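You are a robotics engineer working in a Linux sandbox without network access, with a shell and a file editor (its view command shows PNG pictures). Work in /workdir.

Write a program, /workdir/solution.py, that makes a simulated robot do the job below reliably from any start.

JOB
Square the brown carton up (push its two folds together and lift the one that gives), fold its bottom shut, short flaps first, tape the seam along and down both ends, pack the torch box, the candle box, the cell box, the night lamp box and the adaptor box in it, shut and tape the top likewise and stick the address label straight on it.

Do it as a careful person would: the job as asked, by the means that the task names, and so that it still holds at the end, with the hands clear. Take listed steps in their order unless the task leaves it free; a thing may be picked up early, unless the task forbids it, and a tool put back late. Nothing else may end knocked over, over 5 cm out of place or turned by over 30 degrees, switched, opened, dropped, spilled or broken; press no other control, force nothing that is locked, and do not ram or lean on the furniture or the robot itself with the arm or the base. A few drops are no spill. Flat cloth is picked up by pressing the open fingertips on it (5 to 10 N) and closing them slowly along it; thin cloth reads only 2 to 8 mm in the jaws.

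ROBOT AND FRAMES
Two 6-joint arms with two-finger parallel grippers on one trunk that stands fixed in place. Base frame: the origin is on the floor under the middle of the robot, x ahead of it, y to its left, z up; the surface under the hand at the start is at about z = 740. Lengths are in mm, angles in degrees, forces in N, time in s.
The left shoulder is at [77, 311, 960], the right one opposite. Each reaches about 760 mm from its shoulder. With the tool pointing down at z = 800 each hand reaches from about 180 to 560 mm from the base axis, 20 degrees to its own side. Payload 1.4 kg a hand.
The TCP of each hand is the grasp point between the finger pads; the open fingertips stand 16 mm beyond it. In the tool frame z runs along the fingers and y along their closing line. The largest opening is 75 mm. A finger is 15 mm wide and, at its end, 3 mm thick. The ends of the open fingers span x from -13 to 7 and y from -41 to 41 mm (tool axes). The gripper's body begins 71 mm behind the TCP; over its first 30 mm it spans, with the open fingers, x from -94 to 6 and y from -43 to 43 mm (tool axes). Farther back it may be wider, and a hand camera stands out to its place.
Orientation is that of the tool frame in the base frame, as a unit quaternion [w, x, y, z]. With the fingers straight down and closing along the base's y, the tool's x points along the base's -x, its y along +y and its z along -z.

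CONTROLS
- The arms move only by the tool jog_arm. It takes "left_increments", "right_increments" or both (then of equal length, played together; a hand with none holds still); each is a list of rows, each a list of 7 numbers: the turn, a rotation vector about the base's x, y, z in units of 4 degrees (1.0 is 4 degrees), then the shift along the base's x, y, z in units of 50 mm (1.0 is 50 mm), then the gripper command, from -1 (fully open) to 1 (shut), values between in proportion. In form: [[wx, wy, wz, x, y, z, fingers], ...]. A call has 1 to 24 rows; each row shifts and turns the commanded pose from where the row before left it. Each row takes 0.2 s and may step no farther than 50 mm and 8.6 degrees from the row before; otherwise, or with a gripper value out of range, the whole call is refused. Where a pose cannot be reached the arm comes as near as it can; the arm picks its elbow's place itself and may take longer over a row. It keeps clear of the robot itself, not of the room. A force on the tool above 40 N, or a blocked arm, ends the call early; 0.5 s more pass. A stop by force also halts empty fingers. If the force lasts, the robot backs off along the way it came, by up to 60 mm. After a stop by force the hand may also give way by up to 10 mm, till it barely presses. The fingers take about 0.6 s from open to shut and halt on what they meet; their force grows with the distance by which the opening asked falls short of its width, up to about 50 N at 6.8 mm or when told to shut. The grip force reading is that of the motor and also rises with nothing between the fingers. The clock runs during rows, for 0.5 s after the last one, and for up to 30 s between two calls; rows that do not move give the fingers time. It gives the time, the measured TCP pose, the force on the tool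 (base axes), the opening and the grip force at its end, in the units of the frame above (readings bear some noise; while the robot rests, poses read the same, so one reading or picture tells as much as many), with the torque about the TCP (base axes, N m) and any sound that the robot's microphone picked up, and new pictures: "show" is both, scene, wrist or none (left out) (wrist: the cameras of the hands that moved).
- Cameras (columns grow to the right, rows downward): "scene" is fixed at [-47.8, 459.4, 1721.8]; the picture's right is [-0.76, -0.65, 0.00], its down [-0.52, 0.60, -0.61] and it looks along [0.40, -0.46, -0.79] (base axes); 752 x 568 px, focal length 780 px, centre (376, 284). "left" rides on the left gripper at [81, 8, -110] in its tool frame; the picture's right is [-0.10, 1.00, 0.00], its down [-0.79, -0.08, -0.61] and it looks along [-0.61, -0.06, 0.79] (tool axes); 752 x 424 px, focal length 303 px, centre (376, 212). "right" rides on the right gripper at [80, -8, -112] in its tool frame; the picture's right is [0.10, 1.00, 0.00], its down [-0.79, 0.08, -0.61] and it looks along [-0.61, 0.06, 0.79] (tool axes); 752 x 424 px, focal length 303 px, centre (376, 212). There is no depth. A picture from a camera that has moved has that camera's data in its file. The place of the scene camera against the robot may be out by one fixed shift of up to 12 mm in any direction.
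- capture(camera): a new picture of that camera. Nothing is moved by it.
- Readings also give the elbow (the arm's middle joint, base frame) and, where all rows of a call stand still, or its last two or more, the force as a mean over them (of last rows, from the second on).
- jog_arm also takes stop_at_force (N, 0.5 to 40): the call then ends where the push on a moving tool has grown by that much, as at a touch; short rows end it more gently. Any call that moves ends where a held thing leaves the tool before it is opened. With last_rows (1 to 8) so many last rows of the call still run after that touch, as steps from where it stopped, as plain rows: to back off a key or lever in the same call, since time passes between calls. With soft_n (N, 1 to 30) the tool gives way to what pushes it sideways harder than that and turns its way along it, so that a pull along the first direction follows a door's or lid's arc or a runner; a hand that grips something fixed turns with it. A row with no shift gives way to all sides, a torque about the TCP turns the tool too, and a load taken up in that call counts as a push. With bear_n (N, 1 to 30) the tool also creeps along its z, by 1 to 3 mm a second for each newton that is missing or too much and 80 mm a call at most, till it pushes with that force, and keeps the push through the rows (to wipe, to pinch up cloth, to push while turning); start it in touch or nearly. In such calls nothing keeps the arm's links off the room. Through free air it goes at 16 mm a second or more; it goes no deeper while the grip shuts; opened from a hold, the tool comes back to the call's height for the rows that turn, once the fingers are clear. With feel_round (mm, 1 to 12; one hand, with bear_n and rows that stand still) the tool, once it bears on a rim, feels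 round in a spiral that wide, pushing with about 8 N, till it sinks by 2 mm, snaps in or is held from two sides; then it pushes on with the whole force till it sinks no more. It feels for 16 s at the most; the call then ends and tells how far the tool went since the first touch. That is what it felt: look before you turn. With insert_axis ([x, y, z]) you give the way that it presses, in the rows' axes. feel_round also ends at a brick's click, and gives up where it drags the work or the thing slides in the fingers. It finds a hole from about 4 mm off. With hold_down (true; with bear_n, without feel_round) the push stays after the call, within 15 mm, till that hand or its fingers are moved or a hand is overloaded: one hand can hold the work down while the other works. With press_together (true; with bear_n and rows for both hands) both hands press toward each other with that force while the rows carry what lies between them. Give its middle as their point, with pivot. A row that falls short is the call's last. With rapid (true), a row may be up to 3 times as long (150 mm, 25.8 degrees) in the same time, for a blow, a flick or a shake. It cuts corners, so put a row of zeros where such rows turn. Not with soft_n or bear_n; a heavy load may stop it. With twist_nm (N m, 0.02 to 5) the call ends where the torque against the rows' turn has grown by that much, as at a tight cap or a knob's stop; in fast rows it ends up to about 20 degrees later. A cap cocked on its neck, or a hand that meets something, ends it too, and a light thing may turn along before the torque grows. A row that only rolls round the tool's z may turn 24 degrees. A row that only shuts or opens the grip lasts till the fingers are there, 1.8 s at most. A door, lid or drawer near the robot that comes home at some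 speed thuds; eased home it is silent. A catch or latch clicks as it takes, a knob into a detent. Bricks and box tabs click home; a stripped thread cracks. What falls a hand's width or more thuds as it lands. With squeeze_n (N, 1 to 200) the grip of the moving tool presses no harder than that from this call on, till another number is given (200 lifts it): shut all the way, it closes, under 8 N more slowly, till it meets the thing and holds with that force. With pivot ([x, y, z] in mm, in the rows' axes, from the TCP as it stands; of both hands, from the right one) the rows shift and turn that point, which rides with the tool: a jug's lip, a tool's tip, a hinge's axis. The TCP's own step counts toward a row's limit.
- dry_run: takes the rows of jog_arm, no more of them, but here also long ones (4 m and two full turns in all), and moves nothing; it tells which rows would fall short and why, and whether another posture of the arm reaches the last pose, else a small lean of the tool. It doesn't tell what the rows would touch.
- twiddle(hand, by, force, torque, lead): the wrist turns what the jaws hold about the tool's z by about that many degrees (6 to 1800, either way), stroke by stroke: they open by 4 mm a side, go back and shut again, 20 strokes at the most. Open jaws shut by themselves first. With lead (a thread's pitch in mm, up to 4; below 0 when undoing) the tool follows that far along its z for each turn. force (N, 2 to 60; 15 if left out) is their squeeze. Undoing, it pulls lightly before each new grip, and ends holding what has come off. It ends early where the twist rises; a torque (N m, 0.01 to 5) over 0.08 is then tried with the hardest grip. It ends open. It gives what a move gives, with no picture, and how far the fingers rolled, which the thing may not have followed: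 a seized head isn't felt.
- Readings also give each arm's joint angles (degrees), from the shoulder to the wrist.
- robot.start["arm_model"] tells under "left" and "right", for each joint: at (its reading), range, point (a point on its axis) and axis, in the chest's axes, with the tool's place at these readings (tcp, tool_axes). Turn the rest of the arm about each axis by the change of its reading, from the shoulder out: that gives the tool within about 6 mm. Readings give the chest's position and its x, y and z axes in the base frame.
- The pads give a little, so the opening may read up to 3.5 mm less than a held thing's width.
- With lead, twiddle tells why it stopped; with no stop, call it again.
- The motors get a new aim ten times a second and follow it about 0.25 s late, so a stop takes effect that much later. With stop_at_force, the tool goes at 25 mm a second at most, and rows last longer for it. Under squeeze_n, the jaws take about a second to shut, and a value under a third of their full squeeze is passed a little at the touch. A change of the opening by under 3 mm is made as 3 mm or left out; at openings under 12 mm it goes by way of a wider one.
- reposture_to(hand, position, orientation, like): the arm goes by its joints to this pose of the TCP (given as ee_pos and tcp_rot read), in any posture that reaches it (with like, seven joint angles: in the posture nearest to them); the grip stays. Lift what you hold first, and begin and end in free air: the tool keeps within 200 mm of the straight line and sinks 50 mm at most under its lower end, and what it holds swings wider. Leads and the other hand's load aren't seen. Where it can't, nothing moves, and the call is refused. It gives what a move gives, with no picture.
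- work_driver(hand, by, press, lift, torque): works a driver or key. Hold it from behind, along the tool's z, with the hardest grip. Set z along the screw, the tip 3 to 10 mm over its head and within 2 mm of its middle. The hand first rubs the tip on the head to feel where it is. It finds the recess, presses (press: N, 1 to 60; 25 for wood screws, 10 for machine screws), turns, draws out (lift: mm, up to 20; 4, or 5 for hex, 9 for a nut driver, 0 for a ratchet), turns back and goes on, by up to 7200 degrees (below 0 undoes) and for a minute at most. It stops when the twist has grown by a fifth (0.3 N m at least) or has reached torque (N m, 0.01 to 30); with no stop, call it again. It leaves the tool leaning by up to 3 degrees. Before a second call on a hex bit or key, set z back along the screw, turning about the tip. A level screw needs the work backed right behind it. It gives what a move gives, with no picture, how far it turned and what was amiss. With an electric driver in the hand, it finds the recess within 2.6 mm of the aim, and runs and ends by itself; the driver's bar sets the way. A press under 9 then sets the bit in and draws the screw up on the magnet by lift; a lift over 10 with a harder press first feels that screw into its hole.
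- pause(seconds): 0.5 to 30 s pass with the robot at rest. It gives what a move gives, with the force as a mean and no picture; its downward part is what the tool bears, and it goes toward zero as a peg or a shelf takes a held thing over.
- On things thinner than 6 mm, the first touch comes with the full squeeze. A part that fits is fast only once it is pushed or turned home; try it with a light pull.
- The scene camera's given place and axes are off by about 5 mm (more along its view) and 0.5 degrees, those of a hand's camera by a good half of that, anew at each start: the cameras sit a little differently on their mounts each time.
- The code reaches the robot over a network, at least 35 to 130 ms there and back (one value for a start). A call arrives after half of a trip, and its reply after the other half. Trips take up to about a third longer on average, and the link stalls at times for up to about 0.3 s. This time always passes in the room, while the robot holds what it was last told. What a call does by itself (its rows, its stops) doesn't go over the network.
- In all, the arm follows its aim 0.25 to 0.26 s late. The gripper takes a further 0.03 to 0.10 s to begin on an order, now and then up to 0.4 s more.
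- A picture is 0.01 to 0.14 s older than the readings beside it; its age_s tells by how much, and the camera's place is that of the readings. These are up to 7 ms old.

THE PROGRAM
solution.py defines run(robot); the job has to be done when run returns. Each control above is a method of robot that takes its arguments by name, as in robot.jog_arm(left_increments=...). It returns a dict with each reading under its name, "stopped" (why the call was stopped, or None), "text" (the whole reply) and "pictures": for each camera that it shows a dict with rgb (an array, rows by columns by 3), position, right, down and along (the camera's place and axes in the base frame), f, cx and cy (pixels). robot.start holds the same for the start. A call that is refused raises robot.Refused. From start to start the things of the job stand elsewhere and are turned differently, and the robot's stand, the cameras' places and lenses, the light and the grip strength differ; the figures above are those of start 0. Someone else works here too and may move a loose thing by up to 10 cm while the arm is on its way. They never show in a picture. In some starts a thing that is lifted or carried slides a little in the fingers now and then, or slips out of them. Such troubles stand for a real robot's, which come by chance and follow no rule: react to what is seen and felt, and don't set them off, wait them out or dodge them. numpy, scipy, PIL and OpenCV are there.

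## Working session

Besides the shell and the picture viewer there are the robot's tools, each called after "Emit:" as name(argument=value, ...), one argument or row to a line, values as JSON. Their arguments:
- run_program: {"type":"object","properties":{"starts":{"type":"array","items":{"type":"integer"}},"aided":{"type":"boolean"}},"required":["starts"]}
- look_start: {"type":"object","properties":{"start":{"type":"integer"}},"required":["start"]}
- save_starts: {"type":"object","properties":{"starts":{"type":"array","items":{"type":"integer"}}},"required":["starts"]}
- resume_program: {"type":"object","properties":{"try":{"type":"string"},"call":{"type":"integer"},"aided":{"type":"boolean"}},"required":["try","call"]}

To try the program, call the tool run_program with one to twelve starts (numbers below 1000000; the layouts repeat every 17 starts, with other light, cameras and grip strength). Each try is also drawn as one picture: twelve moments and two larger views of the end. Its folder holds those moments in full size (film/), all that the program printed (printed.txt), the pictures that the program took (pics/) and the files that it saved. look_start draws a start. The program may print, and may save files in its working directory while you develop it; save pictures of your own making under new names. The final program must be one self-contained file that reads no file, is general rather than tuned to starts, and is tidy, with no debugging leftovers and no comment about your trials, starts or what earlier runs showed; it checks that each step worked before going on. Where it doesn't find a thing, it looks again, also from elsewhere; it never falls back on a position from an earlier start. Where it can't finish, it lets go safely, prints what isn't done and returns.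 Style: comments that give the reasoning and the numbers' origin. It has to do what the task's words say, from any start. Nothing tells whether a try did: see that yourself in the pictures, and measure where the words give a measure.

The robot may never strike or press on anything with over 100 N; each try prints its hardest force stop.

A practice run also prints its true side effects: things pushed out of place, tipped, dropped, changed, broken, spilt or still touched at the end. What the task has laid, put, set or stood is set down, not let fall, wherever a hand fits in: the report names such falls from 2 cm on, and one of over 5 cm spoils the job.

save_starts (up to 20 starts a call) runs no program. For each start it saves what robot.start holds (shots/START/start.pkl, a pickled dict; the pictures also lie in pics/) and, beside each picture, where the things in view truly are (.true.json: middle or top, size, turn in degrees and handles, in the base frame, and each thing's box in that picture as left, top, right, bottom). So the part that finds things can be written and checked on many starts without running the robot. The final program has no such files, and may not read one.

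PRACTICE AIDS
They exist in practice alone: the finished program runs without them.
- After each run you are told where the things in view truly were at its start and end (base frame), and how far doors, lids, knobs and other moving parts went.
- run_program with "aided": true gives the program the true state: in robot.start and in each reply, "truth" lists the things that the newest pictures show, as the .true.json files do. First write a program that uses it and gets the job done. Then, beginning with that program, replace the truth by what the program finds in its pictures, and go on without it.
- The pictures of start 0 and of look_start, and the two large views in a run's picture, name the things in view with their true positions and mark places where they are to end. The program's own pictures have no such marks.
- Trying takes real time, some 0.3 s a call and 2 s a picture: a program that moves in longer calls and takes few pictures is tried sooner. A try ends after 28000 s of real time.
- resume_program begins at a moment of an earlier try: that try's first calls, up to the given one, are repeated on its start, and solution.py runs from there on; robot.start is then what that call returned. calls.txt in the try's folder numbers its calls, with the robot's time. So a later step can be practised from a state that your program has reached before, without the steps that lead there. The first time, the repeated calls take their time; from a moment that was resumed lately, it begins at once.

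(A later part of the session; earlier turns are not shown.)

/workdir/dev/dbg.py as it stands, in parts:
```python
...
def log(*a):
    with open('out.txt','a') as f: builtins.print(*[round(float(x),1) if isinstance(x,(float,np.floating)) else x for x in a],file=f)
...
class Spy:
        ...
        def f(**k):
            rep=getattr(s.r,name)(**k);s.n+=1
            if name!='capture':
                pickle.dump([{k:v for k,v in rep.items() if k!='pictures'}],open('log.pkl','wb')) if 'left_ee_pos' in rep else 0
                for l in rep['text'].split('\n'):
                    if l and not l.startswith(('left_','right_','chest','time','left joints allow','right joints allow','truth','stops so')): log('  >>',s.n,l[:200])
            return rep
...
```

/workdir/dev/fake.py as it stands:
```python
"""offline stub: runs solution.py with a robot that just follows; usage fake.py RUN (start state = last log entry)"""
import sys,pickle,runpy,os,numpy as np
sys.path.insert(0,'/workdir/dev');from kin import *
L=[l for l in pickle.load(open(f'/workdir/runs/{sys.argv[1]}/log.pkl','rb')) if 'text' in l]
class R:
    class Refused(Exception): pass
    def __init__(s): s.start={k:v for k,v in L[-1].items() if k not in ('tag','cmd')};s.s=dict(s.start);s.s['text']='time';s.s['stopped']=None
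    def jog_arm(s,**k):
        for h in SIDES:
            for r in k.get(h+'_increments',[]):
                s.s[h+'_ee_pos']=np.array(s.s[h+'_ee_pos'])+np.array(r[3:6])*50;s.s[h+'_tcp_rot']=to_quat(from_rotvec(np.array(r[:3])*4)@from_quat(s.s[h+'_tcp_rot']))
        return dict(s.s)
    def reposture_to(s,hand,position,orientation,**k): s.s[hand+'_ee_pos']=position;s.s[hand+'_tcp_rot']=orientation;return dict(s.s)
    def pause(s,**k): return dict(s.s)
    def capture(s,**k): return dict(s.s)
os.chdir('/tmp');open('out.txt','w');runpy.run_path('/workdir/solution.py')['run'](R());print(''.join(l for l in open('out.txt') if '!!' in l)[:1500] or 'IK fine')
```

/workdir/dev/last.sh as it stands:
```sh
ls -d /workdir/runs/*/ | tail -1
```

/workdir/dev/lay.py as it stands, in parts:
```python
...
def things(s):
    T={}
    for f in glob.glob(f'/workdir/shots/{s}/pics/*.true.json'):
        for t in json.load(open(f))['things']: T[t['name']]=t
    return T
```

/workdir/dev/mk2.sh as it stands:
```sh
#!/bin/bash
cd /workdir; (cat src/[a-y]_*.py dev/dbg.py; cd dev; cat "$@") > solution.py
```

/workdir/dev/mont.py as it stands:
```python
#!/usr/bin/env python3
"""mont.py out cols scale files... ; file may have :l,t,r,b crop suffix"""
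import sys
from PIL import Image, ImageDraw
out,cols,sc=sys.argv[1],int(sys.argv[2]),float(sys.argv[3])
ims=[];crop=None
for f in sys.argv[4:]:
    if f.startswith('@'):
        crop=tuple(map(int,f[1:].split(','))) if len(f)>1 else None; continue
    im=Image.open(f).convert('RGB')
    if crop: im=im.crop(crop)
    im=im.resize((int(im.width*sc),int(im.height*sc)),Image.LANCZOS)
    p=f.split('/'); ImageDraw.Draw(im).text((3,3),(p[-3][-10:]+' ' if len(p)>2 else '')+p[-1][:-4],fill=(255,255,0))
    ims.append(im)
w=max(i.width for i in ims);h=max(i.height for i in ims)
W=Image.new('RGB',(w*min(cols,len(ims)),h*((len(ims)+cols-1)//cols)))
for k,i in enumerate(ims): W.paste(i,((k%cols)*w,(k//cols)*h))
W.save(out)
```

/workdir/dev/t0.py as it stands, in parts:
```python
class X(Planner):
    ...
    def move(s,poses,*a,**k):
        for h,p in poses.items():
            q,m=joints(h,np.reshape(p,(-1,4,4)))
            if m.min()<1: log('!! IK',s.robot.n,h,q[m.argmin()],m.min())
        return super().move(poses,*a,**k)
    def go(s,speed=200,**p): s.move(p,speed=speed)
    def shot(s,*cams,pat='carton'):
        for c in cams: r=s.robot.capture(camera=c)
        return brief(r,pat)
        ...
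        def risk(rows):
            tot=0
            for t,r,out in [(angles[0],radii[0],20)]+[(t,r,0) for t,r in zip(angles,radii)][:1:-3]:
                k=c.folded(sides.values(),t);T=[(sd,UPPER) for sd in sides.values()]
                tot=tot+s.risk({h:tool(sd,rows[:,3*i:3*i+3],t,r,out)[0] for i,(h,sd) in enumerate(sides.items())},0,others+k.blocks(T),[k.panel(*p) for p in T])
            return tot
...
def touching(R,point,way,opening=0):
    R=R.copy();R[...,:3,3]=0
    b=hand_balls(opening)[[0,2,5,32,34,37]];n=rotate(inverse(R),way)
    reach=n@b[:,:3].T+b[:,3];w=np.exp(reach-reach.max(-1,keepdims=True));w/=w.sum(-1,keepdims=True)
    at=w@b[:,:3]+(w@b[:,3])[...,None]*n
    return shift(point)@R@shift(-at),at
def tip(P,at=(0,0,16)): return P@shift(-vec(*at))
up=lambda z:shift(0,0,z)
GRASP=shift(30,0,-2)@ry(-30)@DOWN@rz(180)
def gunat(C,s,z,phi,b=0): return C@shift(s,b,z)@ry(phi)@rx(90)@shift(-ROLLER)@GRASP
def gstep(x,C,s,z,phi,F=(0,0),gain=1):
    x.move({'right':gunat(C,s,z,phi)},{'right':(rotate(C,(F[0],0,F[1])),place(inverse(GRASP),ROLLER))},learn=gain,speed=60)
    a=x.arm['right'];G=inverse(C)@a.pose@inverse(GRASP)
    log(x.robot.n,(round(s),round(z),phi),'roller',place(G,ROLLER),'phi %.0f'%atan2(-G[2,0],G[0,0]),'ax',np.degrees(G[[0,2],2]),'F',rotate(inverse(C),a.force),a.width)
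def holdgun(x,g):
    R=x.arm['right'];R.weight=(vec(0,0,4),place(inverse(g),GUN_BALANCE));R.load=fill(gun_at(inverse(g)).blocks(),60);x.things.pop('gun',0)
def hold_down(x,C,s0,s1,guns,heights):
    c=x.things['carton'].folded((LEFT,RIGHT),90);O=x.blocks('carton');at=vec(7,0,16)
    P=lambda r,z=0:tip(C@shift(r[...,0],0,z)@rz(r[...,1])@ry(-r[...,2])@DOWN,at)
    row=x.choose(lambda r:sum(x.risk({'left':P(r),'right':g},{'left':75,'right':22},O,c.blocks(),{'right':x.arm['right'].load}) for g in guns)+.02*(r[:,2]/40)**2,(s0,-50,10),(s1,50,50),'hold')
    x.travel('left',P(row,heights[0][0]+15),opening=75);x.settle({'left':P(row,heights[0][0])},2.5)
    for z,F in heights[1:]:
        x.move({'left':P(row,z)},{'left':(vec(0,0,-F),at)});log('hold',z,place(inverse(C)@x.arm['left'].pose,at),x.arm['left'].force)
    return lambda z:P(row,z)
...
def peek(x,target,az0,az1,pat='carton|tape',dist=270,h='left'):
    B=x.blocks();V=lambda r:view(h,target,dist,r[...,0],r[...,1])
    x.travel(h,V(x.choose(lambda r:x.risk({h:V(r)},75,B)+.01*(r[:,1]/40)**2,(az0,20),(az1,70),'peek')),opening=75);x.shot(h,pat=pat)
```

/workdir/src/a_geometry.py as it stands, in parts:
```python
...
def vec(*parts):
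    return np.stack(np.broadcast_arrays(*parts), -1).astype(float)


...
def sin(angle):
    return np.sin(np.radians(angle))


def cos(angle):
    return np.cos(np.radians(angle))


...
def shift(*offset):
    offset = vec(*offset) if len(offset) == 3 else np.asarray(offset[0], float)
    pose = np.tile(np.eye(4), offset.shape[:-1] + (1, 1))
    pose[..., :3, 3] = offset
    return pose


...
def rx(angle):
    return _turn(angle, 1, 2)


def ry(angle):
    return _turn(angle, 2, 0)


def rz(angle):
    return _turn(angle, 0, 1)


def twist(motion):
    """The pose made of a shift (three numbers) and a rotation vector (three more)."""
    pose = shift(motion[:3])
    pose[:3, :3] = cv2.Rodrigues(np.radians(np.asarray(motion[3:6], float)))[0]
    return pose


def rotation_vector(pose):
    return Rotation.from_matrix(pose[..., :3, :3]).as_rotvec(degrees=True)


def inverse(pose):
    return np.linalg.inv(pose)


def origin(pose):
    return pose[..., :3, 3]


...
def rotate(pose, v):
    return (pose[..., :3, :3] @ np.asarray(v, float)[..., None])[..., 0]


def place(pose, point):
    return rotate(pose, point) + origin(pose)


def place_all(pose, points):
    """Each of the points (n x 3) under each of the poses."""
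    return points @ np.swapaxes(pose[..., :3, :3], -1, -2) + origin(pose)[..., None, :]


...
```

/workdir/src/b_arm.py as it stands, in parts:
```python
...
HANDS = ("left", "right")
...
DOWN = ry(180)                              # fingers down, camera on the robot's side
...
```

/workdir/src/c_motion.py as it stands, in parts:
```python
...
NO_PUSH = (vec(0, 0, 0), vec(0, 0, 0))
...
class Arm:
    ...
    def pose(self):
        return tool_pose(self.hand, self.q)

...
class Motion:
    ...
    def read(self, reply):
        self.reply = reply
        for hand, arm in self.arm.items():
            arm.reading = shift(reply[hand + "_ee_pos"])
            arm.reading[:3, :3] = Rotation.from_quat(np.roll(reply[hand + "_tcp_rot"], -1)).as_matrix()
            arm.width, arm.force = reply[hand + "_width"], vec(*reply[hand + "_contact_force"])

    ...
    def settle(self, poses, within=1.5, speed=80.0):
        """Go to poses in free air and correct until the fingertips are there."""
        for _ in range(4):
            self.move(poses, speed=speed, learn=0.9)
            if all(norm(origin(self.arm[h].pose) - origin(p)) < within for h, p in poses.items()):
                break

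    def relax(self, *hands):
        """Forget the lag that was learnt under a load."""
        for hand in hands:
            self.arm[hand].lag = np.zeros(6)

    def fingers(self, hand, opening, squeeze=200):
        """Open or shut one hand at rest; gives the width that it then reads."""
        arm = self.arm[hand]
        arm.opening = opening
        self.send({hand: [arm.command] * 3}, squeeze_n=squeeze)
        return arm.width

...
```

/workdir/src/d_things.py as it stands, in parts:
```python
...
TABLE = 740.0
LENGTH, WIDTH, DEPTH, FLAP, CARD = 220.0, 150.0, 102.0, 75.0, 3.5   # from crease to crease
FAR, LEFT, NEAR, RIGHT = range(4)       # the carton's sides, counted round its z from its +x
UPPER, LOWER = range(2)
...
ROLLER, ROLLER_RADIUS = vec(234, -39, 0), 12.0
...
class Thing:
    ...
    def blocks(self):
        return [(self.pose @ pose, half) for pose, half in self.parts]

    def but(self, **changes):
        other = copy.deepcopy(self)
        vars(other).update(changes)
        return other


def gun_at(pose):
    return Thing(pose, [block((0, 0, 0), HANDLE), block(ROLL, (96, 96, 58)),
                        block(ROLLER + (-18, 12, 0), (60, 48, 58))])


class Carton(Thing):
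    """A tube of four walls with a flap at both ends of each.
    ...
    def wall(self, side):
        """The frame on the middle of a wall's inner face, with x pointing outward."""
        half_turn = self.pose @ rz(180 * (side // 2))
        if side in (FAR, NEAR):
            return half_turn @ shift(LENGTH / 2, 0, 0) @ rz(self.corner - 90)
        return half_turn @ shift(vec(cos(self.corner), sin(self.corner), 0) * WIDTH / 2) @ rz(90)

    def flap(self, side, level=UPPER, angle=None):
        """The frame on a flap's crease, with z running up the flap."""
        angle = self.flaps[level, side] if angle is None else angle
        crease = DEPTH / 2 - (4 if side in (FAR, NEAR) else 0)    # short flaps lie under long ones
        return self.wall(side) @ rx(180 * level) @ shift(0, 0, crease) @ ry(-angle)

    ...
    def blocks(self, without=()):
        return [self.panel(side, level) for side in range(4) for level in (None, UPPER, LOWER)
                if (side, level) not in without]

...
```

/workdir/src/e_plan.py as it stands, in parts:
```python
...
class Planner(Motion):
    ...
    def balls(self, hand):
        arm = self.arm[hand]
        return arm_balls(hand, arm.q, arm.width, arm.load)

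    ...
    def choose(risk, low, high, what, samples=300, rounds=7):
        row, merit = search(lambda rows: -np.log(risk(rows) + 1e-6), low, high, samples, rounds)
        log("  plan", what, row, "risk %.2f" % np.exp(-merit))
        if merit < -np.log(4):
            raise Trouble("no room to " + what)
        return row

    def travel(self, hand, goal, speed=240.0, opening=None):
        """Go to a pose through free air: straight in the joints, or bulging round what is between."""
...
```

View /tmp/m.png

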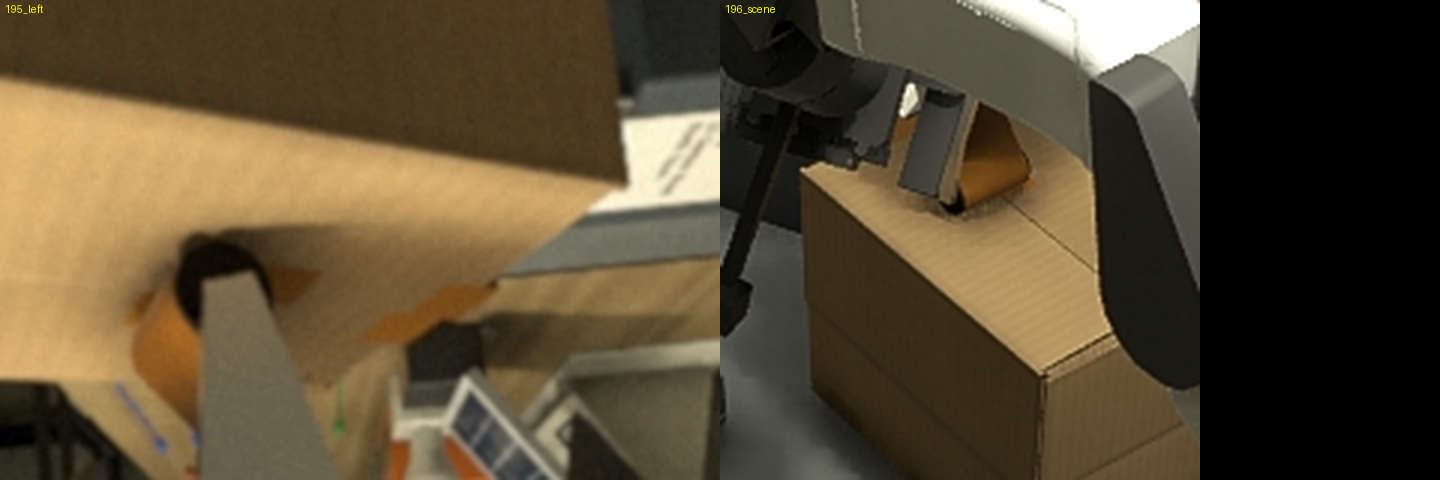

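View /workdir/runs/027_start5/film.png

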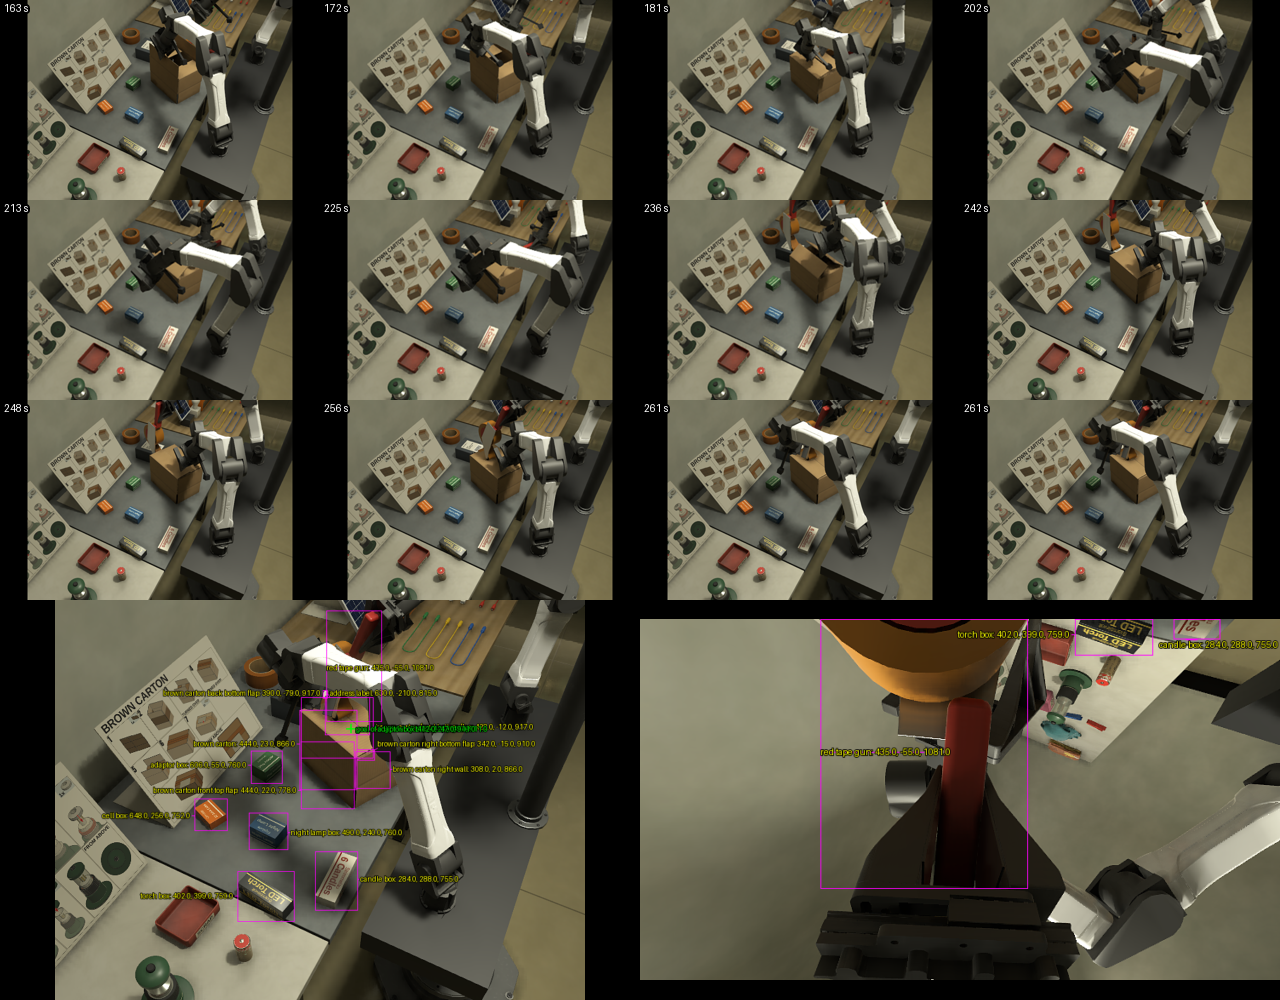

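```bash
cd /workdir
cat >> dev/t0.py <<'E'
def gservo(x,C,s,z,phi,n,F):
    """n: angle of the surface normal (90 = top); integrates only along the tangent"""
    if not hasattr(x,'drag'): x.drag=2.
    N=vec(cos(n),0,sin(n));T=vec(-sin(n),0,cos(n));f=-F*N+x.drag*T
    gstep(x,C,s,z,phi,f[[0,2]],0)
    e=(place(inverse(C)@x.arm['right'].pose@inverse(GRASP),ROLLER)-(s,0,z))@T;x.drag=np.clip(x.drag-.12*e,-2,6)
    return 'snap' in x.reply['text']
E
cat > dev/e22.py <<'E'
def run(robot):
    x = X(robot);L,R=x.arm['left'],x.arm['right'];R.opening=0
    c=x.things['carton']=Carton(shift(444,22,866)@rz(-25)@shift(0,-76.75,0));c.flaps[UPPER]=90
    C=c.pose@up(54.5);holdgun(x,GRASP)
    for s in (15,0,-15): gservo(x,C,s,12,72,90,7)
    for phi in range(80,116,5):
        if gservo(x,C,-15,12,phi,90,6): break
    x.shot('left','scene',pat='gun');x.drag=1
    gservo(x,C,-15,12,60,90,1);gservo(x,C,-30,12,55,90,1);gservo(x,C,-45,12,55,90,1);x.shot('left')
    gservo(x,C,-60,12,50,90,3);gservo(x,C,-75,12,50,90,3);x.shot('left')
    P=hold_down(x,C,40,90,[R.pose,gunat(C,-126,-40,40)],((15,0),(0,14)))
    for s in (-90,-104): gservo(x,C,s,12,42,90,6)
    for n,F in ((90,3),(120,2),(150,2),(180,2)): gservo(x,C,-113+12*cos(n),12*sin(n),40,n,F)
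    for z in (-10,-20,-30,-40,-50):
        if gservo(x,C,-125.5,z,40,180,4): break
    x.shot('scene',pat='gun|carton')
    gstep(x,C,-150,z,40,gain=0);gstep(x,C,-160,40,45,gain=0);x.shot('scene')
E
dev/mk2.sh t0.py e22.py; time python dev/fake.py 027_start5; grep plan /tmp/out.txt
```

```text
  plan hold [ 53.1 -39.1  29.3] risk 1075.66Traceback (most recent call last):
  File "/workdir/dev/fake.py", line 16, in <module>
    os.chdir('/tmp');open('out.txt','w');runpy.run_path('/workdir/solution.py')['run'](R());print(''.join(l for l in open('out.txt') if '!!' in l)[:1500] or 'IK fine')
                                         ~~~~~~~~~~~~~~~~~~~~~~~~~~~~~~~~~~~~~~~~~~~~~^^^^^
  File "/workdir/solution.py", line 723, in run
    P=hold_down(x,C,40,90,[R.pose,gunat(C,-126,-40,40)],((15,0),(0,14)))
  File "/workdir/solution.py", line 695, in hold_down
    row=x.choose(lambda r:sum(x.risk({'left':P(r),'right':g},{'left':75,'right':22},O,c.blocks(),{'right':x.arm['right'].load}) for g in guns)+.02*(r[:,2]/40)**2,(s0,-50,10),(s1,50,50),'hold')
  File "/workdir/solution.py", line 566, in choose
    raise Trouble("no room to " + what)
<run_path>.Trouble: no room to hold

real	0m0.851s
user	0m0.787s
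sys	0m0.132s
```

Emit:
resume_program(
  try="027_start5",
  call=154,
  aided=true,
)

```text
start 5: the program crashed; ended at 283 s after 22 calls; force stops 0; side effects: parcel gun is still touched; picture: runs/028_start5/film.png
truly, at the start (base frame, mm): brown carton middle [410.0, 35.0, 742.0], turned -90.0 degrees; torch box middle [402.0, 399.0, 759.0], turned -8.0 degrees; brown carton inside top [365.0, 35.0, 818.0], turned -90.0 degrees; candle box middle [284.0, 288.0, 755.0], turned 93.0 degrees; cell box middle [648.0, 256.0, 752.0], turned -21.0 degrees; night lamp box middle [490.0, 240.0, 760.0], turned -4.0 degrees; adaptor box middle [606.0, 55.0, 760.0], turned -100.0 degrees; address label middle [630.0, -210.0, 815.0], turned -90.0 degrees; brown carton back bottom flap middle [321.0, -115.0, 751.0], turned to 0.0 degrees (shut 90.0, open 0.0); brown carton front bottom flap middle [321.0, 35.0, 742.0], turned to 0.0 degrees (shut 90.0, open 0.0); brown carton left bottom flap middle [325.0, 70.0, 748.0], turned to 0.0 degrees (shut 90.0, open 0.0); brown carton back wall middle [410.0, -115.0, 751.0], turned to 178.0 degrees (shut 90.0, open 0.0); brown carton left wall middle [410.0, 70.0, 748.0], turned to 2.0 degrees (shut 90.0, open 0.0); brown carton back top flap middle [499.0, -115.0, 751.0], turned to 0.0 degrees (shut 90.0, open 0.0); brown carton front top flap middle [499.0, 35.0, 742.0], turned to 0.0 degrees (shut 90.0, open 0.0); brown carton left top flap middle [495.0, 70.0, 748.0], turned to 0.0 degrees (shut 90.0, open 0.0)
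truly, at the end (base frame, mm): brown carton middle [445.0, 24.0, 866.0], turned 155.0 degrees; torch box middle [402.0, 399.0, 759.0], turned -8.0 degrees; brown carton inside top [412.0, -45.0, 911.0], turned 155.0 degrees; candle box middle [284.0, 288.0, 755.0], turned 93.0 degrees; cell box middle [648.0, 256.0, 752.0], turned -21.0 degrees; night lamp box middle [490.0, 240.0, 760.0], turned -4.0 degrees; adaptor box middle [606.0, 55.0, 760.0], turned -100.0 degrees; address label middle [630.0, -210.0, 815.0], turned -90.0 degrees; red tape gun middle [301.0, 6.0, 1070.0], turned -22.0 degrees; brown carton front bottom flap middle [429.0, -10.0, 917.0], turned to 90.1 degrees (shut 90.0, open 0.0); brown carton right bottom flap middle [342.0, -14.0, 910.0], turned to 94.6 degrees (shut 90.0, open 0.0); brown carton back bottom flap middle [391.0, -78.0, 917.0], turned to 90.4 degrees (shut 90.0, open 0.0); brown carton left wall middle [511.0, -92.0, 866.0], turned to 88.0 degrees (shut 90.0, open 0.0); brown carton right wall middle [309.0, 4.0, 866.0], turned to 88.0 degrees (shut 90.0, open 0.0); brown carton front top flap middle [444.0, 23.0, 778.0], turned to 1.8 degrees (shut 90.0, open 0.0); brown carton back wall middle [375.0, -112.0, 866.0], turned to 92.0 degrees (shut 90.0, open 0.0)
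truly, parts that move: brown carton back bottom flap turns from 90 (shut) to 0 (open) degrees: 0 at the start, 0 to 90.4 on the way, 90.4 at the end; brown carton front bottom flap turns from 90 (shut) to 0 (open) degrees: 0 at the start, 0 to 90.1 on the way, 90.1 at the end; brown carton left bottom flap turns from 90 (shut) to 0 (open) degrees: 0 at the start, 0 to 0 on the way, 0 at the end; brown carton back wall turns from 90 (shut) to 0 (open) degrees: 178 at the start, 92 to 178 on the way, 92 at the end; brown carton left wall turns from 90 (shut) to 0 (open) degrees: 2 at the start, 2 to 88 on the way, 88 at the end; brown carton back top flap turns from 90 (shut) to 0 (open) degrees: 0 at the start, 0 to 0 on the way, 0 at the end; brown carton front top flap turns from 90 (shut) to 0 (open) degrees: 0 at the start, 0 to 1.8 on the way, 1.8 at the end; brown carton left top flap turns from 90 (shut) to 0 (open) degrees: 0 at the start, 0 to 0 on the way, 0 at the end
Traceback (most recent call last):
  File "solution.py", line 723, in run
    P=hold_down(x,C,40,90,[R.pose,gunat(C,-126,-40,40)],((15,0),(0,14)))
  File "solution.py", line 695, in hold_down
    row=x.choose(lambda r:sum(x.risk({'left':P(r),'right':g},{'left':75,'right':22},O,c.blocks(),{'right':x.arm['right'].load}) for g in guns)+.02*(r[:,2]/40)**2,(s0,-50,10),(s1,50,50),'hold')
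  File "solution.py", line 566, in choose
    raise Trouble("no room to " + what)
<run_path>.Trouble: no room to hold
```

```bash
cd /workdir && R=$(dev/last.sh); cut -c1-150 $R/out.txt; tail -1 $R/calls.txt | cut -c1-100; python dev/mont.py /tmp/m.png 3 2 @250,10,490,170 $(ls $R/pics/*left.png | tail -3) @320,110,560,300 $(ls $R/pics/*scene.png | tail -3)
```

```text
  >> 3 heard: rip
3 (15, 12, 72) roller [ 2.   3.7 13. ] phi 74 ax [ 1.  -0.6] F [-1.1 -2.4  1.8] 21.8
4 (0, 12, 72) roller [ 1.6  3.5 13.9] phi 72 ax [ 0.1 -0.5] F [2.1 2.1 4.6] 21.8
  >> 5 heard: rip
5 (-15, 12, 72) roller [-12.9   1.6  13.9] phi 71 ax [ 0.  -0.3] F [1.7 1.3 4.7] 21.8
6 (-15, 12, 80) roller [-13.4   3.6  14.1] phi 80 ax [ 0.4 -0.7] F [-2.3 -2.8  0.2] 21.8
7 (-15, 12, 85) roller [-16.7   5.   14.1] phi 85 ax [ 0.4 -0.7] F [-1.5 -1.9 -0.5] 21.8
8 (-15, 12, 90) roller [-16.8   5.1  14.2] phi 90 ax [ 0.4 -0.8] F [-2.9 -2.3  0.2] 21.8
9 (-15, 12, 95) roller [-15.9   4.6  14.1] phi 95 ax [ 0.3 -0.8] F [-1.6 -1.1  0. ] 21.8
10 (-15, 12, 100) roller [-14.6   4.1  13.9] phi 99 ax [ 0.1 -0.8] F [-2.1 -0.4  0.5] 21.8
  >> 11 heard: rip
11 (-15, 12, 105) roller [-17.7   2.8  13.9] phi 105 ax [ 0.3 -0.7] F [-3.7 -1.8 -1.2] 21.8
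12 (-15, 12, 110) roller [-16.3   1.9  13.3] phi 110 ax [ 0.4 -0.5] F [-4.4 -0.5 -0.8] 21.8
13 (-15, 12, 115) roller [-15.    1.6  13.4] phi 115 ax [ 0.3 -0.6] F [-6.2 -2.5 -1.3] 21.8
   T red tape gun:[493, -79, 1039] yaw 150.0 tilt 92
  >> 16 heard: rip, rip
16 (-15, 12, 60) roller [-20.7   7.4  16. ] phi 60 ax [ 0.7 -1.3] F [ 0.5  2.9 -0.2] 21.8
17 (-30, 12, 55) roller [-30.6   1.8  15.8] phi 55 ax [ 0.2 -0.6] F [0.9 2.1 0.1] 21.8
18 (-45, 12, 55) roller [-41.9   3.   15.4] phi 55 ax [ 0.3 -0.6] F [ 0.8 -0.4 -0.9] 21.8
   T brown carton:[445, 24, 866] yaw 155.0 tilt 90 bbf=90.4 fbf=90.1 ftf=1.8 lw=88.0 rbf=94.6 rw=88.0
  >> 20 heard: snap, rip
20 (-60, 12, 50) roller [-58.6   1.4  14.7] phi 50 ax [ 0.2 -0.2] F [-0.1  0.2  1.8] 21.8
21 (-75, 12, 50) roller [-75.3   2.4  14.6] phi 50 ax [ 0.3 -0.3] F [ 1.5 -2.2 -1.4] 21.8
   T brown carton:[445, 24, 866] yaw 155.0 tilt 90 bbf=90.4 fbf=90.1 ftf=1.8 lw=88.0 rbf=94.6 rw=88.0
  plan hold [ 52.4 -39.   29.2] risk 1075.65
176 283.1 s capture
```

View /tmp/m.png

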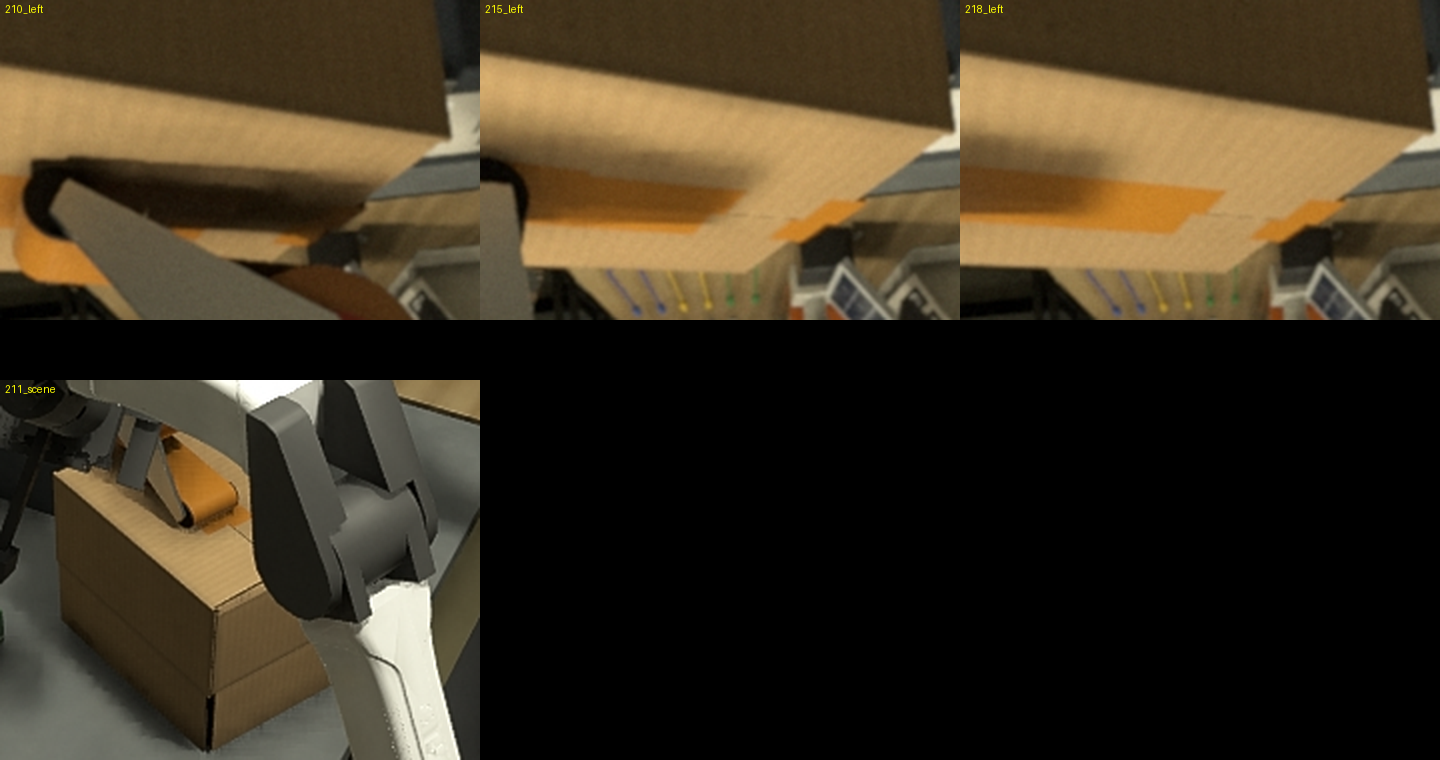

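```bash
cd /workdir
cat >> dev/t0.py <<'E'
def press_top(x,C,guns,F=14):
    c=x.things['carton'];O=x.blocks('carton')
    P=lambda r,z=0:touching(C@rx(-r[...,1])@ry(-r[...,2])@rz(r[...,3])@DOWN,place(C,vec(r[...,0],55,z)),(0,0,-1.))
    row=x.choose(lambda r:sum(x.risk({'left':P(r)[0],'right':g},{'left':0,'right':22},O,c.blocks(),{'right':x.arm['right'].load}) for g in guns),(-20,0,0,-90),(80,55,45,90),'press')
    x.travel('left',P(row,25)[0],opening=0);x.move({'left':P(row,-2)[0]});x.move({'left':P(row)[0]},{'left':(vec(0,0,-F),P(row)[1])})
    return lambda z:P(row,z)[0]
def quarter(x,to):
    """turn the carton a quarter about its y between the two hands"""
    c=x.things['carton'];O=x.blocks('carton');C0=c.pose
    def way(u,lift=None):
        C=shift(origin(C0)+(origin(to)-origin(C0))*u)@twist(np.r_[0,0,0,rotation_vector(to@inverse(C0))*u])@shift(-origin(C0))@C0
        low=min(place_all(p,h*vec(*np.meshgrid(*[(-1,1)]*3)).reshape(-1,3))[:,2].min() for p,h in c.but(pose=C).blocks())
        return up(TABLE-low+(20 if lift is None else lift))@C
    sides={'left':LEFT,'right':RIGHT};at=vec(0,0,16)
    def tool(h,r,C,out=0): return tip(c.but(pose=C).wall(sides[h])@shift(CARD+out,0,0)@rx(r[...,0])@ry(r[...,1])@DOWN,at)
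    rows={}
    for h in HANDS:
        rows[h]=x.choose(lambda r:sum(x.risk({h:tool(h,r,C)},75,O,c.but(pose=C).blocks(),alone=True) for C in (C0,way(.5),way(1)))+1e-3*cos(r[:,1])**2,(-180,40),(180,140),'squeeze '+h)
    P=lambda C,out=0:{h:tool(h,rows[h],C,out) for h in HANDS}
    push=lambda C,F:{h:(rotate(c.but(pose=C).wall(sides[h]),(-F,0,0)),at) for h in HANDS}
    for h in HANDS: x.travel(h,P(C0,30)[h],opening=60)
    x.settle(P(C0,8),2.5);x.move(P(C0),push(C0,7),speed=40);x.shot('scene')
    Cs=[way(u) for u in np.linspace(0,1,7)]
    x.move({h:[P(C)[h] for C in Cs] for h in HANDS},push(to,7),speed=100);x.shot('scene');log([place(inverse(Cs[-1])@x.arm[h].pose,at) for h in HANDS])
    C=way(1,-4);x.move(P(C),push(to,7),speed=40);x.move(P(C,30),speed=60);c.pose=way(1,0);x.shot('scene');log(origin(c.wall(LEFT)))
E
cat > dev/e23.py <<'E'
def run(robot):
    x = X(robot);L,R=x.arm['left'],x.arm['right'];R.opening=0
    c=x.things['carton']=Carton(shift(444,22,866)@rz(-25)@shift(0,-76.75,0));c.flaps[UPPER]=90,51,90,51
    H2=shift(340,-450,769)@rz(60)
    C=c.pose@up(54.5);holdgun(x,GRASP);x.go(right=up(60)@R.pose)
    x.travel('right',gunat(C,165,-20,85),150)
    P=hold_down(x,C,-65,-40,[gunat(C,126,-50,85),gunat(C,50,12,70)],((58,0),(35,5),(18,10),(0,14)))
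    gstep(x,C,150,-50,85);gstep(x,C,135,-50,85)
    gstep(x,C,125.5,-50,85,(-5,0),0);gstep(x,C,125.5,-30,85,(-5,0),0);gstep(x,C,125.5,-12,85,(-5,0),0);gstep(x,C,126,-12,85,(0,0),0)
    gstep(x,C,126,8,80,(0,0),0);gstep(x,C,104,16,75,(0,0),0)
    for s in (104,80,50): gservo(x,C,s,12,72,90,8)
    x.go(left=P(40));c.flaps[UPPER]=90
    P=press_top(x,C,[R.pose,gunat(C,-40,12,55),gunat(C,-126,-50,45)])
    for s,phi in ((10,62),(-30,55),(-65,50),(-90,45),(-102,45)): gservo(x,C,s,12,phi,90,7)
    gstep(x,C,-102,14,45,(0,0),0);gstep(x,C,-124,12,45,(0,0),0);gstep(x,C,-129,-12,45,(0,0),0)
    for z in (-12,-30,-50): gstep(x,C,-125.5,z,45,(5,0),0)
    gstep(x,C,-145,-50,45,(0,0),0);gstep(x,C,-160,-35,55,(0,0),0);gstep(x,C,-170,-10,60,(0,0),0);gstep(x,C,-170,40,60,(0,0),0)
    x.go(left=P(40))
    x.travel('right',up(50)@H2@GRASP,150);x.settle({'right':up(15)@H2@GRASP});x.go(40,right=H2@GRASP);R.weight=NO_PUSH;R.load=None;x.relax('right');x.go(40,right=H2@GRASP);x.fingers('right',75);x.go(right=up(70)@H2@GRASP);x.things['gun']=gun_at(H2)
    peek(x,place(C,(-110,0,-20)),-40,30,h='right',dist=230);x.travel('right',shift(330,-400,1000)@ry(-30)@DOWN)
    peek(x,place(C,(110,0,-20)),-170,-128,dist=230);x.shot('scene')
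    quarter(x,c.pose@ry(90));quarter(x,c.pose@ry(90))
E
dev/mk2.sh t0.py e23.py; time python dev/fake.py 026_start5; grep plan /tmp/out.txt
```

```text
  plan move the arm [ -6.2   2.   -5.8 -15.6  -5.1   1.2] risk 0.03
  plan hold [-65.   -7.   34.3] risk 0.02
  plan press [ 80.   48.1  26.9 -39. ] risk 14.62Traceback (most recent call last):
  File "/workdir/dev/fake.py", line 16, in <module>
    os.chdir('/tmp');open('out.txt','w');runpy.run_path('/workdir/solution.py')['run'](R());print(''.join(l for l in open('out.txt') if '!!' in l)[:1500] or 'IK fine')
                                         ~~~~~~~~~~~~~~~~~~~~~~~~~~~~~~~~~~~~~~~~~~~~~^^^^^
  File "/workdir/solution.py", line 750, in run
    P=press_top(x,C,[R.pose,gunat(C,-40,12,55),gunat(C,-126,-50,45)])
  File "/workdir/solution.py", line 716, in press_top
    row=x.choose(lambda r:sum(x.risk({'left':P(r)[0],'right':g},{'left':0,'right':22},O,c.blocks(),{'right':x.arm['right'].load}) for g in guns),(-20,0,0,-90),(80,55,45,90),'press')
  File "/workdir/solution.py", line 566, in choose
    raise Trouble("no room to " + what)
<run_path>.Trouble: no room to press

real	0m1.510s
user	0m1.301s
sys	0m0.233s
```

```bash
cd /workdir && python - <<'E'
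s=open('src/e_plan.py').read()
s=s.replace('''        if merit < -np.log(4):
''','''        if merit < -np.log(0.3): explain(risk, row)  # DEBUG
        if merit < -np.log(4):
''')
open('src/e_plan.py','w').write(s)
E
cat >> dev/dbg.py <<'E'
def explain(risk,row):
    import sys
    g=risk.__globals__;old=g['nearness'];o=[]
    def spy(gap,scale):
        v=old(gap,scale)
        if np.max(v)>.1:
            n=sys._getframe(1).f_code.co_name
            o.append(f"{ {('<genexpr>',2):'finger',('<genexpr>',4):'palm',('<genexpr>',7):'arm',('<genexpr>',5):'load',('risk',3):'joint',('risk',5):'pair'}.get((n,scale),n+str(scale))}{np.min(gap):.0f}")
        if sys._getframe(1).f_code.co_name=='risk' and scale==3: o.insert(len(o)-(np.max(v)>.1),'|')
        return v
    g['nearness']=spy;risk(row[None]);g['nearness']=old;log('     why',*o)
E
dev/mk2.sh t0.py e23.py; python dev/fake.py 026_start5 2>&1 | tail -1; grep -E 'plan|why' /tmp/out.txt
```

```text
<run_path>.Trouble: no room to press
  plan move the arm [ -6.2   2.   -5.8 -15.6  -5.1   1.2] risk 0.03
  plan hold [-65.   -7.   34.3] risk 0.02
  plan press [ 80.   48.1  26.9 -39. ] risk 14.62
     why | | | | | | palm-8 arm-15
```

```bash
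cd /workdir && sed -i 's/gunat(C,-126,-50,45)/gunat(C,-126,-45,56)/; s/(-65,50),(-90,45),(-102,45)/(-65,55),(-90,55),(-102,55)/; s/,45,(0,0),0)/,56,(0,0),0)/g; s/for z in (-12,-30,-50): gstep(x,C,-125.5,z,45/for z in (-12,-30,-48): gstep(x,C,-125.5,z,56/; s/gstep(x,C,-145,-50,56/gstep(x,C,-145,-50,60/; s/-160,-35,55/-160,-35,66/; s/-170,-10,60/-170,-10,72/; s/-170,40,60/-170,40,75/' dev/e23.py; dev/mk2.sh t0.py e23.py; python dev/fake.py 026_start5 2>&1 | tail -3; grep -E 'plan|why' /tmp/out.txt
```

```text
  File "/workdir/solution.py", line 567, in choose
    raise Trouble("no room to " + what)
<run_path>.Trouble: no room to peek
  plan move the arm [ -6.2   2.   -5.8 -15.6  -5.1   1.2] risk 0.03
  plan hold [-65.   -7.   34.3] risk 0.02
  plan press [ 80.   48.6  26.6 -39.7] risk 0.00
  plan move the arm [-11.7 -20.    5.8  22.6 -13.4  20.8] risk 0.14
  plan move the arm [ -9.9 -18.9 -19.7  10.2   1.3  12.5] risk 0.11
  plan peek [22.4 20. ] risk 0.00
  plan move the arm [-3.5 -5.5 -5.3  1.9 -0.2 -2.3] risk 0.01
  plan peek [-170.   70.] risk 137034968.29
     why | joint-56
```

```bash
cd /workdir && sed -i 's/peek(x,place(C,(110,0,-20)),-170,-128,dist=230)/peek(x,place(C,(40,-30,0)),-90,-20,dist=270)/' dev/e23.py; dev/mk2.sh t0.py e23.py; python dev/fake.py 026_start5 2>&1 | tail -3; grep -E 'plan|why' /tmp/out.txt | tail -n +8
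```

```text
IK fine
  plan peek [-24.2  20. ] risk 0.00
  plan squeeze left [-87.6  56.4] risk 0.18
  plan squeeze right [-155.6  129.3] risk 0.06
  plan move the arm [-11.8  -4.8  -5.3  -6.   -9.7   2.8] risk 0.04
  plan squeeze left [-174.6   55.5] risk 0.05
  plan squeeze right [-64.  126.5] risk 0.30
     why | joint5 | |
  plan move the arm [-0.2 -5.3  2.1 -7.1 -2.8 -1.5] risk 0.01
  plan move the arm [ -6.6 -12.   -5.6   9.6  -8.2  19.1] risk 0.07
```

Emit:
resume_program(
  try="026_start5",
  call=126,
  aided=true,
)

```text
start 5: the program ran to its end; ended at 352 s after 80 calls; force stops 0; side effects: none; picture: runs/029_start5/film.png
truly, at the start (base frame, mm): brown carton middle [410.0, 35.0, 742.0], turned -90.0 degrees; torch box middle [402.0, 399.0, 759.0], turned -8.0 degrees; brown carton inside top [365.0, 35.0, 818.0], turned -90.0 degrees; candle box middle [284.0, 288.0, 755.0], turned 93.0 degrees; cell box middle [648.0, 256.0, 752.0], turned -21.0 degrees; night lamp box middle [490.0, 240.0, 760.0], turned -4.0 degrees; adaptor box middle [606.0, 55.0, 760.0], turned -100.0 degrees; address label middle [630.0, -210.0, 815.0], turned -90.0 degrees; brown carton back bottom flap middle [321.0, -115.0, 751.0], turned to 0.0 degrees (shut 90.0, open 0.0); brown carton front bottom flap middle [321.0, 35.0, 742.0], turned to 0.0 degrees (shut 90.0, open 0.0); brown carton left bottom flap middle [325.0, 70.0, 748.0], turned to 0.0 degrees (shut 90.0, open 0.0); brown carton back wall middle [410.0, -115.0, 751.0], turned to 178.0 degrees (shut 90.0, open 0.0); brown carton left wall middle [410.0, 70.0, 748.0], turned to 2.0 degrees (shut 90.0, open 0.0); brown carton back top flap middle [499.0, -115.0, 751.0],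 turned to 0.0 degrees (shut 90.0, open 0.0); brown carton front top flap middle [499.0, 35.0, 742.0], turned to 0.0 degrees (shut 90.0, open 0.0); brown carton left top flap middle [495.0, 70.0, 748.0], turned to 0.0 degrees (shut 90.0, open 0.0)
truly, at the end (base frame, mm): brown carton middle [328.0, 54.0, 866.0], turned 167.0 degrees; torch box middle [402.0, 399.0, 759.0], turned -8.0 degrees; candle box middle [284.0, 288.0, 755.0], turned 93.0 degrees; cell box middle [648.0, 256.0, 752.0], turned -21.0 degrees; night lamp box middle [490.0, 240.0, 760.0], turned -4.0 degrees; adaptor box middle [606.0, 55.0, 760.0], turned -100.0 degrees; address label middle [630.0, -210.0, 815.0], turned -90.0 degrees; brown carton back top flap middle [288.0, -94.0, 778.0], turned to 0.3 degrees (shut 90.0, open 0.0); brown carton left top flap middle [416.0, -46.0, 782.0], turned to 1.4 degrees (shut 90.0, open 0.0); brown carton back wall middle [288.0, -94.0, 866.0], turned to 91.5 degrees (shut 90.0, open 0.0); brown carton front top flap middle [327.0, 53.0, 778.0], turned to 2.0 degrees (shut 90.0, open 0.0); brown carton left wall middle [417.0, -46.0, 866.0], turned to 88.5 degrees (shut 90.0, open 0.0); red tape gun middle [367.0, -336.0, 769.0], turned 48.0 degrees; brown carton left bottom flap middle [380.0, -36.0, 914.0], turned to 88.2 degrees (shut 90.0, open 0.0); brown carton back bottom flap middle [295.0, -65.0, 940.0], turned to 52.6 degrees (shut 90.0, open 0.0); brown carton front bottom flap middle [321.0, 25.0, 940.0], turned to 52.5 degrees (shut 90.0, open 0.0)
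truly, parts that move: brown carton back bottom flap turns from 90 (shut) to 0 (open) degrees: 0 at the start, 0 to 53.2 on the way, 52.6 at the end; brown carton front bottom flap turns from 90 (shut) to 0 (open) degrees: 0 at the start, 0 to 90.3 on the way, 52.5 at the end; brown carton left bottom flap turns from 90 (shut) to 0 (open) degrees: 0 at the start, 0 to 88.8 on the way, 88.2 at the end; brown carton back wall turns from 90 (shut) to 0 (open) degrees: 178 at the start, 88.4 to 178 on the way, 91.5 at the end; brown carton left wall turns from 90 (shut) to 0 (open) degrees: 2 at the start, 2 to 91.6 on the way, 88.5 at the end; brown carton back top flap turns from 90 (shut) to 0 (open) degrees: 0 at the start, 0 to 1.9 on the way, 0.3 at the end; brown carton front top flap turns from 90 (shut) to 0 (open) degrees: 0 at the start, 0 to 5.2 on the way, 2 at the end; brown carton left top flap turns from 90 (shut) to 0 (open) degrees: 0 at the start, -0.1 to 2.3 on the way, 1.4 at the end
```

```bash
cd /workdir && R=$(dev/last.sh); grep -v plan $R/out.txt | sed 's/ax .*F/F/' | cut -c1-150; grep -c . $R/calls.txt; python dev/mont.py /tmp/m.png 3 1 @140,0,620,220 $(ls $R/pics/*left.png | tail -1) $(ls $R/pics/*right.png | tail -1) @200,0,680,320 $(ls $R/pics/*scene.png | tail -7)
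```

```text
  >> 3 stopped in row 5 (right hand): the held thing left the tool; the commanded pose is now the measured one
ENDED stopped in row 5 (right hand): the held thing left the tool; the commanded pose is now the measured one []
hold 35 [-75.7   3.   26.7] [ 1.6 -1.2  2.3]
hold 18 [-76.2   3.1   8.8] [ 0.  -0.5  8. ]
hold 0 [-76.5   3.8  -5. ] [-0.4  0.  15.5]
13 (150, -50, 85) roller [152.2   4.9 -46.6] phi 85 F [4.5 1.4 1.9] 0.0
14 (135, -50, 85) roller [135.6  -1.  -49.5] phi 85 F [4.4 1.  2.5] 0.0
15 (126, -50, 85) roller [ 24.9 -11.  -54.8] phi 100 F [3.3 1.5 1.3] 0.0
16 (126, -30, 85) roller [ 27.   -9.9 -31.9] phi 99 F [-5.4 -2.8 -4.2] 0.0
17 (126, -12, 85) roller [ 26.2 -10.9 -13.4] phi 100 F [-4.7 -2.3 -2.8] 0.0
18 (126, -12, 85) roller [124.8   1.2 -11.9] phi 85 F [-5.7 -2.7 -4.5] 0.0
19 (126, 8, 80) roller [132.3   3.3   9. ] phi 79 F [-1.3 -0.9 -1.8] 0.0
20 (104, 16, 75) roller [113.1   2.7  20.9] phi 74 F [2.2 1.2 2.8] 0.0
21 (104, 12, 72) roller [ 28.7 -54.1 -51.2] phi 85 F [ 0.5 -0.8 -0.7] 0.0
22 (80, 12, 72) roller [ 75.  -51.  -36.7] phi 75 F [-0.2  0.  -0.2] 0.0
23 (50, 12, 72) roller [ 46.1 -50.5 -34.9] phi 75 F [ 0.9 -0.   0.6] 0.0
  >> 24 left hand out of reach, approached as far as the arm can: row 5 (row 5: the arm would meet the other arm; short by 4.0 mm and 1.0 degrees)
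ENDED None ['left hand out of reach, approached as far as the arm can: row 5 (row 5: the arm would meet the other arm; short by 4.0 mm and 1.0 degrees
29 (10, 12, 62) roller [  9.9 -57.7 -34.1] phi 64 F [2.2 2.  1.8] 0.0
30 (-30, 12, 55) roller [-23.2 -59.1 -31.6] phi 55 F [0.9 1.9 2.3] 0.0
31 (-65, 12, 55) roller [-59.3 -51.1 -29.2] phi 55 F [ 0.5  0.3 -1.5] 0.0
32 (-90, 12, 55) roller [-89.  -45.9 -26.3] phi 55 F [ 0.6  0.2 -0.5] 0.0
33 (-102, 12, 55) roller [-99.6 -44.3 -24.3] phi 55 F [ 1.5 -2.1 -1.8] 0.0
34 (-102, 14, 56) roller [-89.4  -5.1  16.5] phi 54 F [-1.  -0.6 -1.6] 0.0
35 (-124, 12, 56) roller [-108.    -5.7   15.5] phi 53 F [ 0.4 -0.6 -1.1] 0.0
36 (-129, -12, 56) roller [-114.7   -7.    -7.7] phi 54 F [0.3 2.4 2.9] 0.0
37 (-126, -12, 56) roller [-58.3 -34.6  10.1] phi 46 F [-1.4  1.1  0.7] 0.0
38 (-126, -30, 56) roller [-58.4 -38.8  -8.6] phi 46 F [-0.7  1.5  1.1] 0.0
39 (-126, -48, 56) roller [-57.8 -39.5 -25.6] phi 46 F [-0.5  1.1  1. ] 0.0
40 (-145, -50, 60) roller [-128.7   -5.6  -44.8] phi 57 F [ 0.3  0.3 -2.7] 0.0
41 (-160, -35, 66) roller [-147.3   -0.3  -31. ] phi 64 F [-0.3  0.2 -1.5] 0.0
42 (-170, -10, 72) roller [-158.2    3.1   -8.3] phi 70 F [-0.4 -2.  -3.7] 0.0
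43 (-170, 40, 75) roller [-159.7    4.8   41. ] phi 74 F [-0.3 -0.   0.1] 0.0
   T brown carton:[433, 20, 866] yaw 156.0 tilt 90 bbf=53.2 btf=1.9 fbf=53.3 rbf=94.5 rw=87.6
   T brown carton:[432, 20, 866] yaw 156.0 tilt 90 bbf=53.2 fbf=53.2 lbf=88.7 lw=87.9 rbf=94.5 rw=87.9
   T brown carton:[432, 20, 866] yaw 156.0 tilt 90 bbf=53.2 fbf=53.2 lbf=88.7 lw=87.9 rbf=94.5 rw=87.9
   T brown carton:[435, 24, 866] yaw 155.0 tilt 90 bbf=53.2 btf=1.1 fbf=53.1 lbf=88.8 lw=87.4 rbf=94.5
   T brown carton:[410, 32, 866] yaw 160.0 tilt 90 bbf=52.8 btf=1.9 fbf=52.5 ftf=4.0 lbf=88.4 lw=91.6 rbf=93.9
[array([-51.4,  73.8,  12. ]), array([-15.7, -79.9,   0.4])]
   T brown carton:[412, 33, 866] yaw 159.0 tilt 90 bbf=52.8 btf=1.1 fbf=52.5 lbf=88.4 lw=91.5 rbf=93.9
[443.3  20.4 853.5]
     why | joint5 | |
   T brown carton:[413, 34, 866] yaw 154.0 tilt 90 bbf=52.8 btf=1.1 fbf=52.5 ftf=1.2 lbf=87.2 lw=89.9 rbf=93.9
   T brown carton:[345, 67, 866] yaw 165.0 tilt 72 bbf=52.6 btf=1.0 fbf=52.5 lbf=88.8 ltf=2.3 lw=87.4
[array([ 5.5, 74.9,  4.7]), array([-10.5, -65.3, -24.2])]
   T brown carton:[328, 54, 866] yaw 167.0 tilt 90 bbf=52.6 ftf=2.0 lbf=88.2 ltf=1.4 lw=88.5
[443.3  20.4 794.5]
206
```

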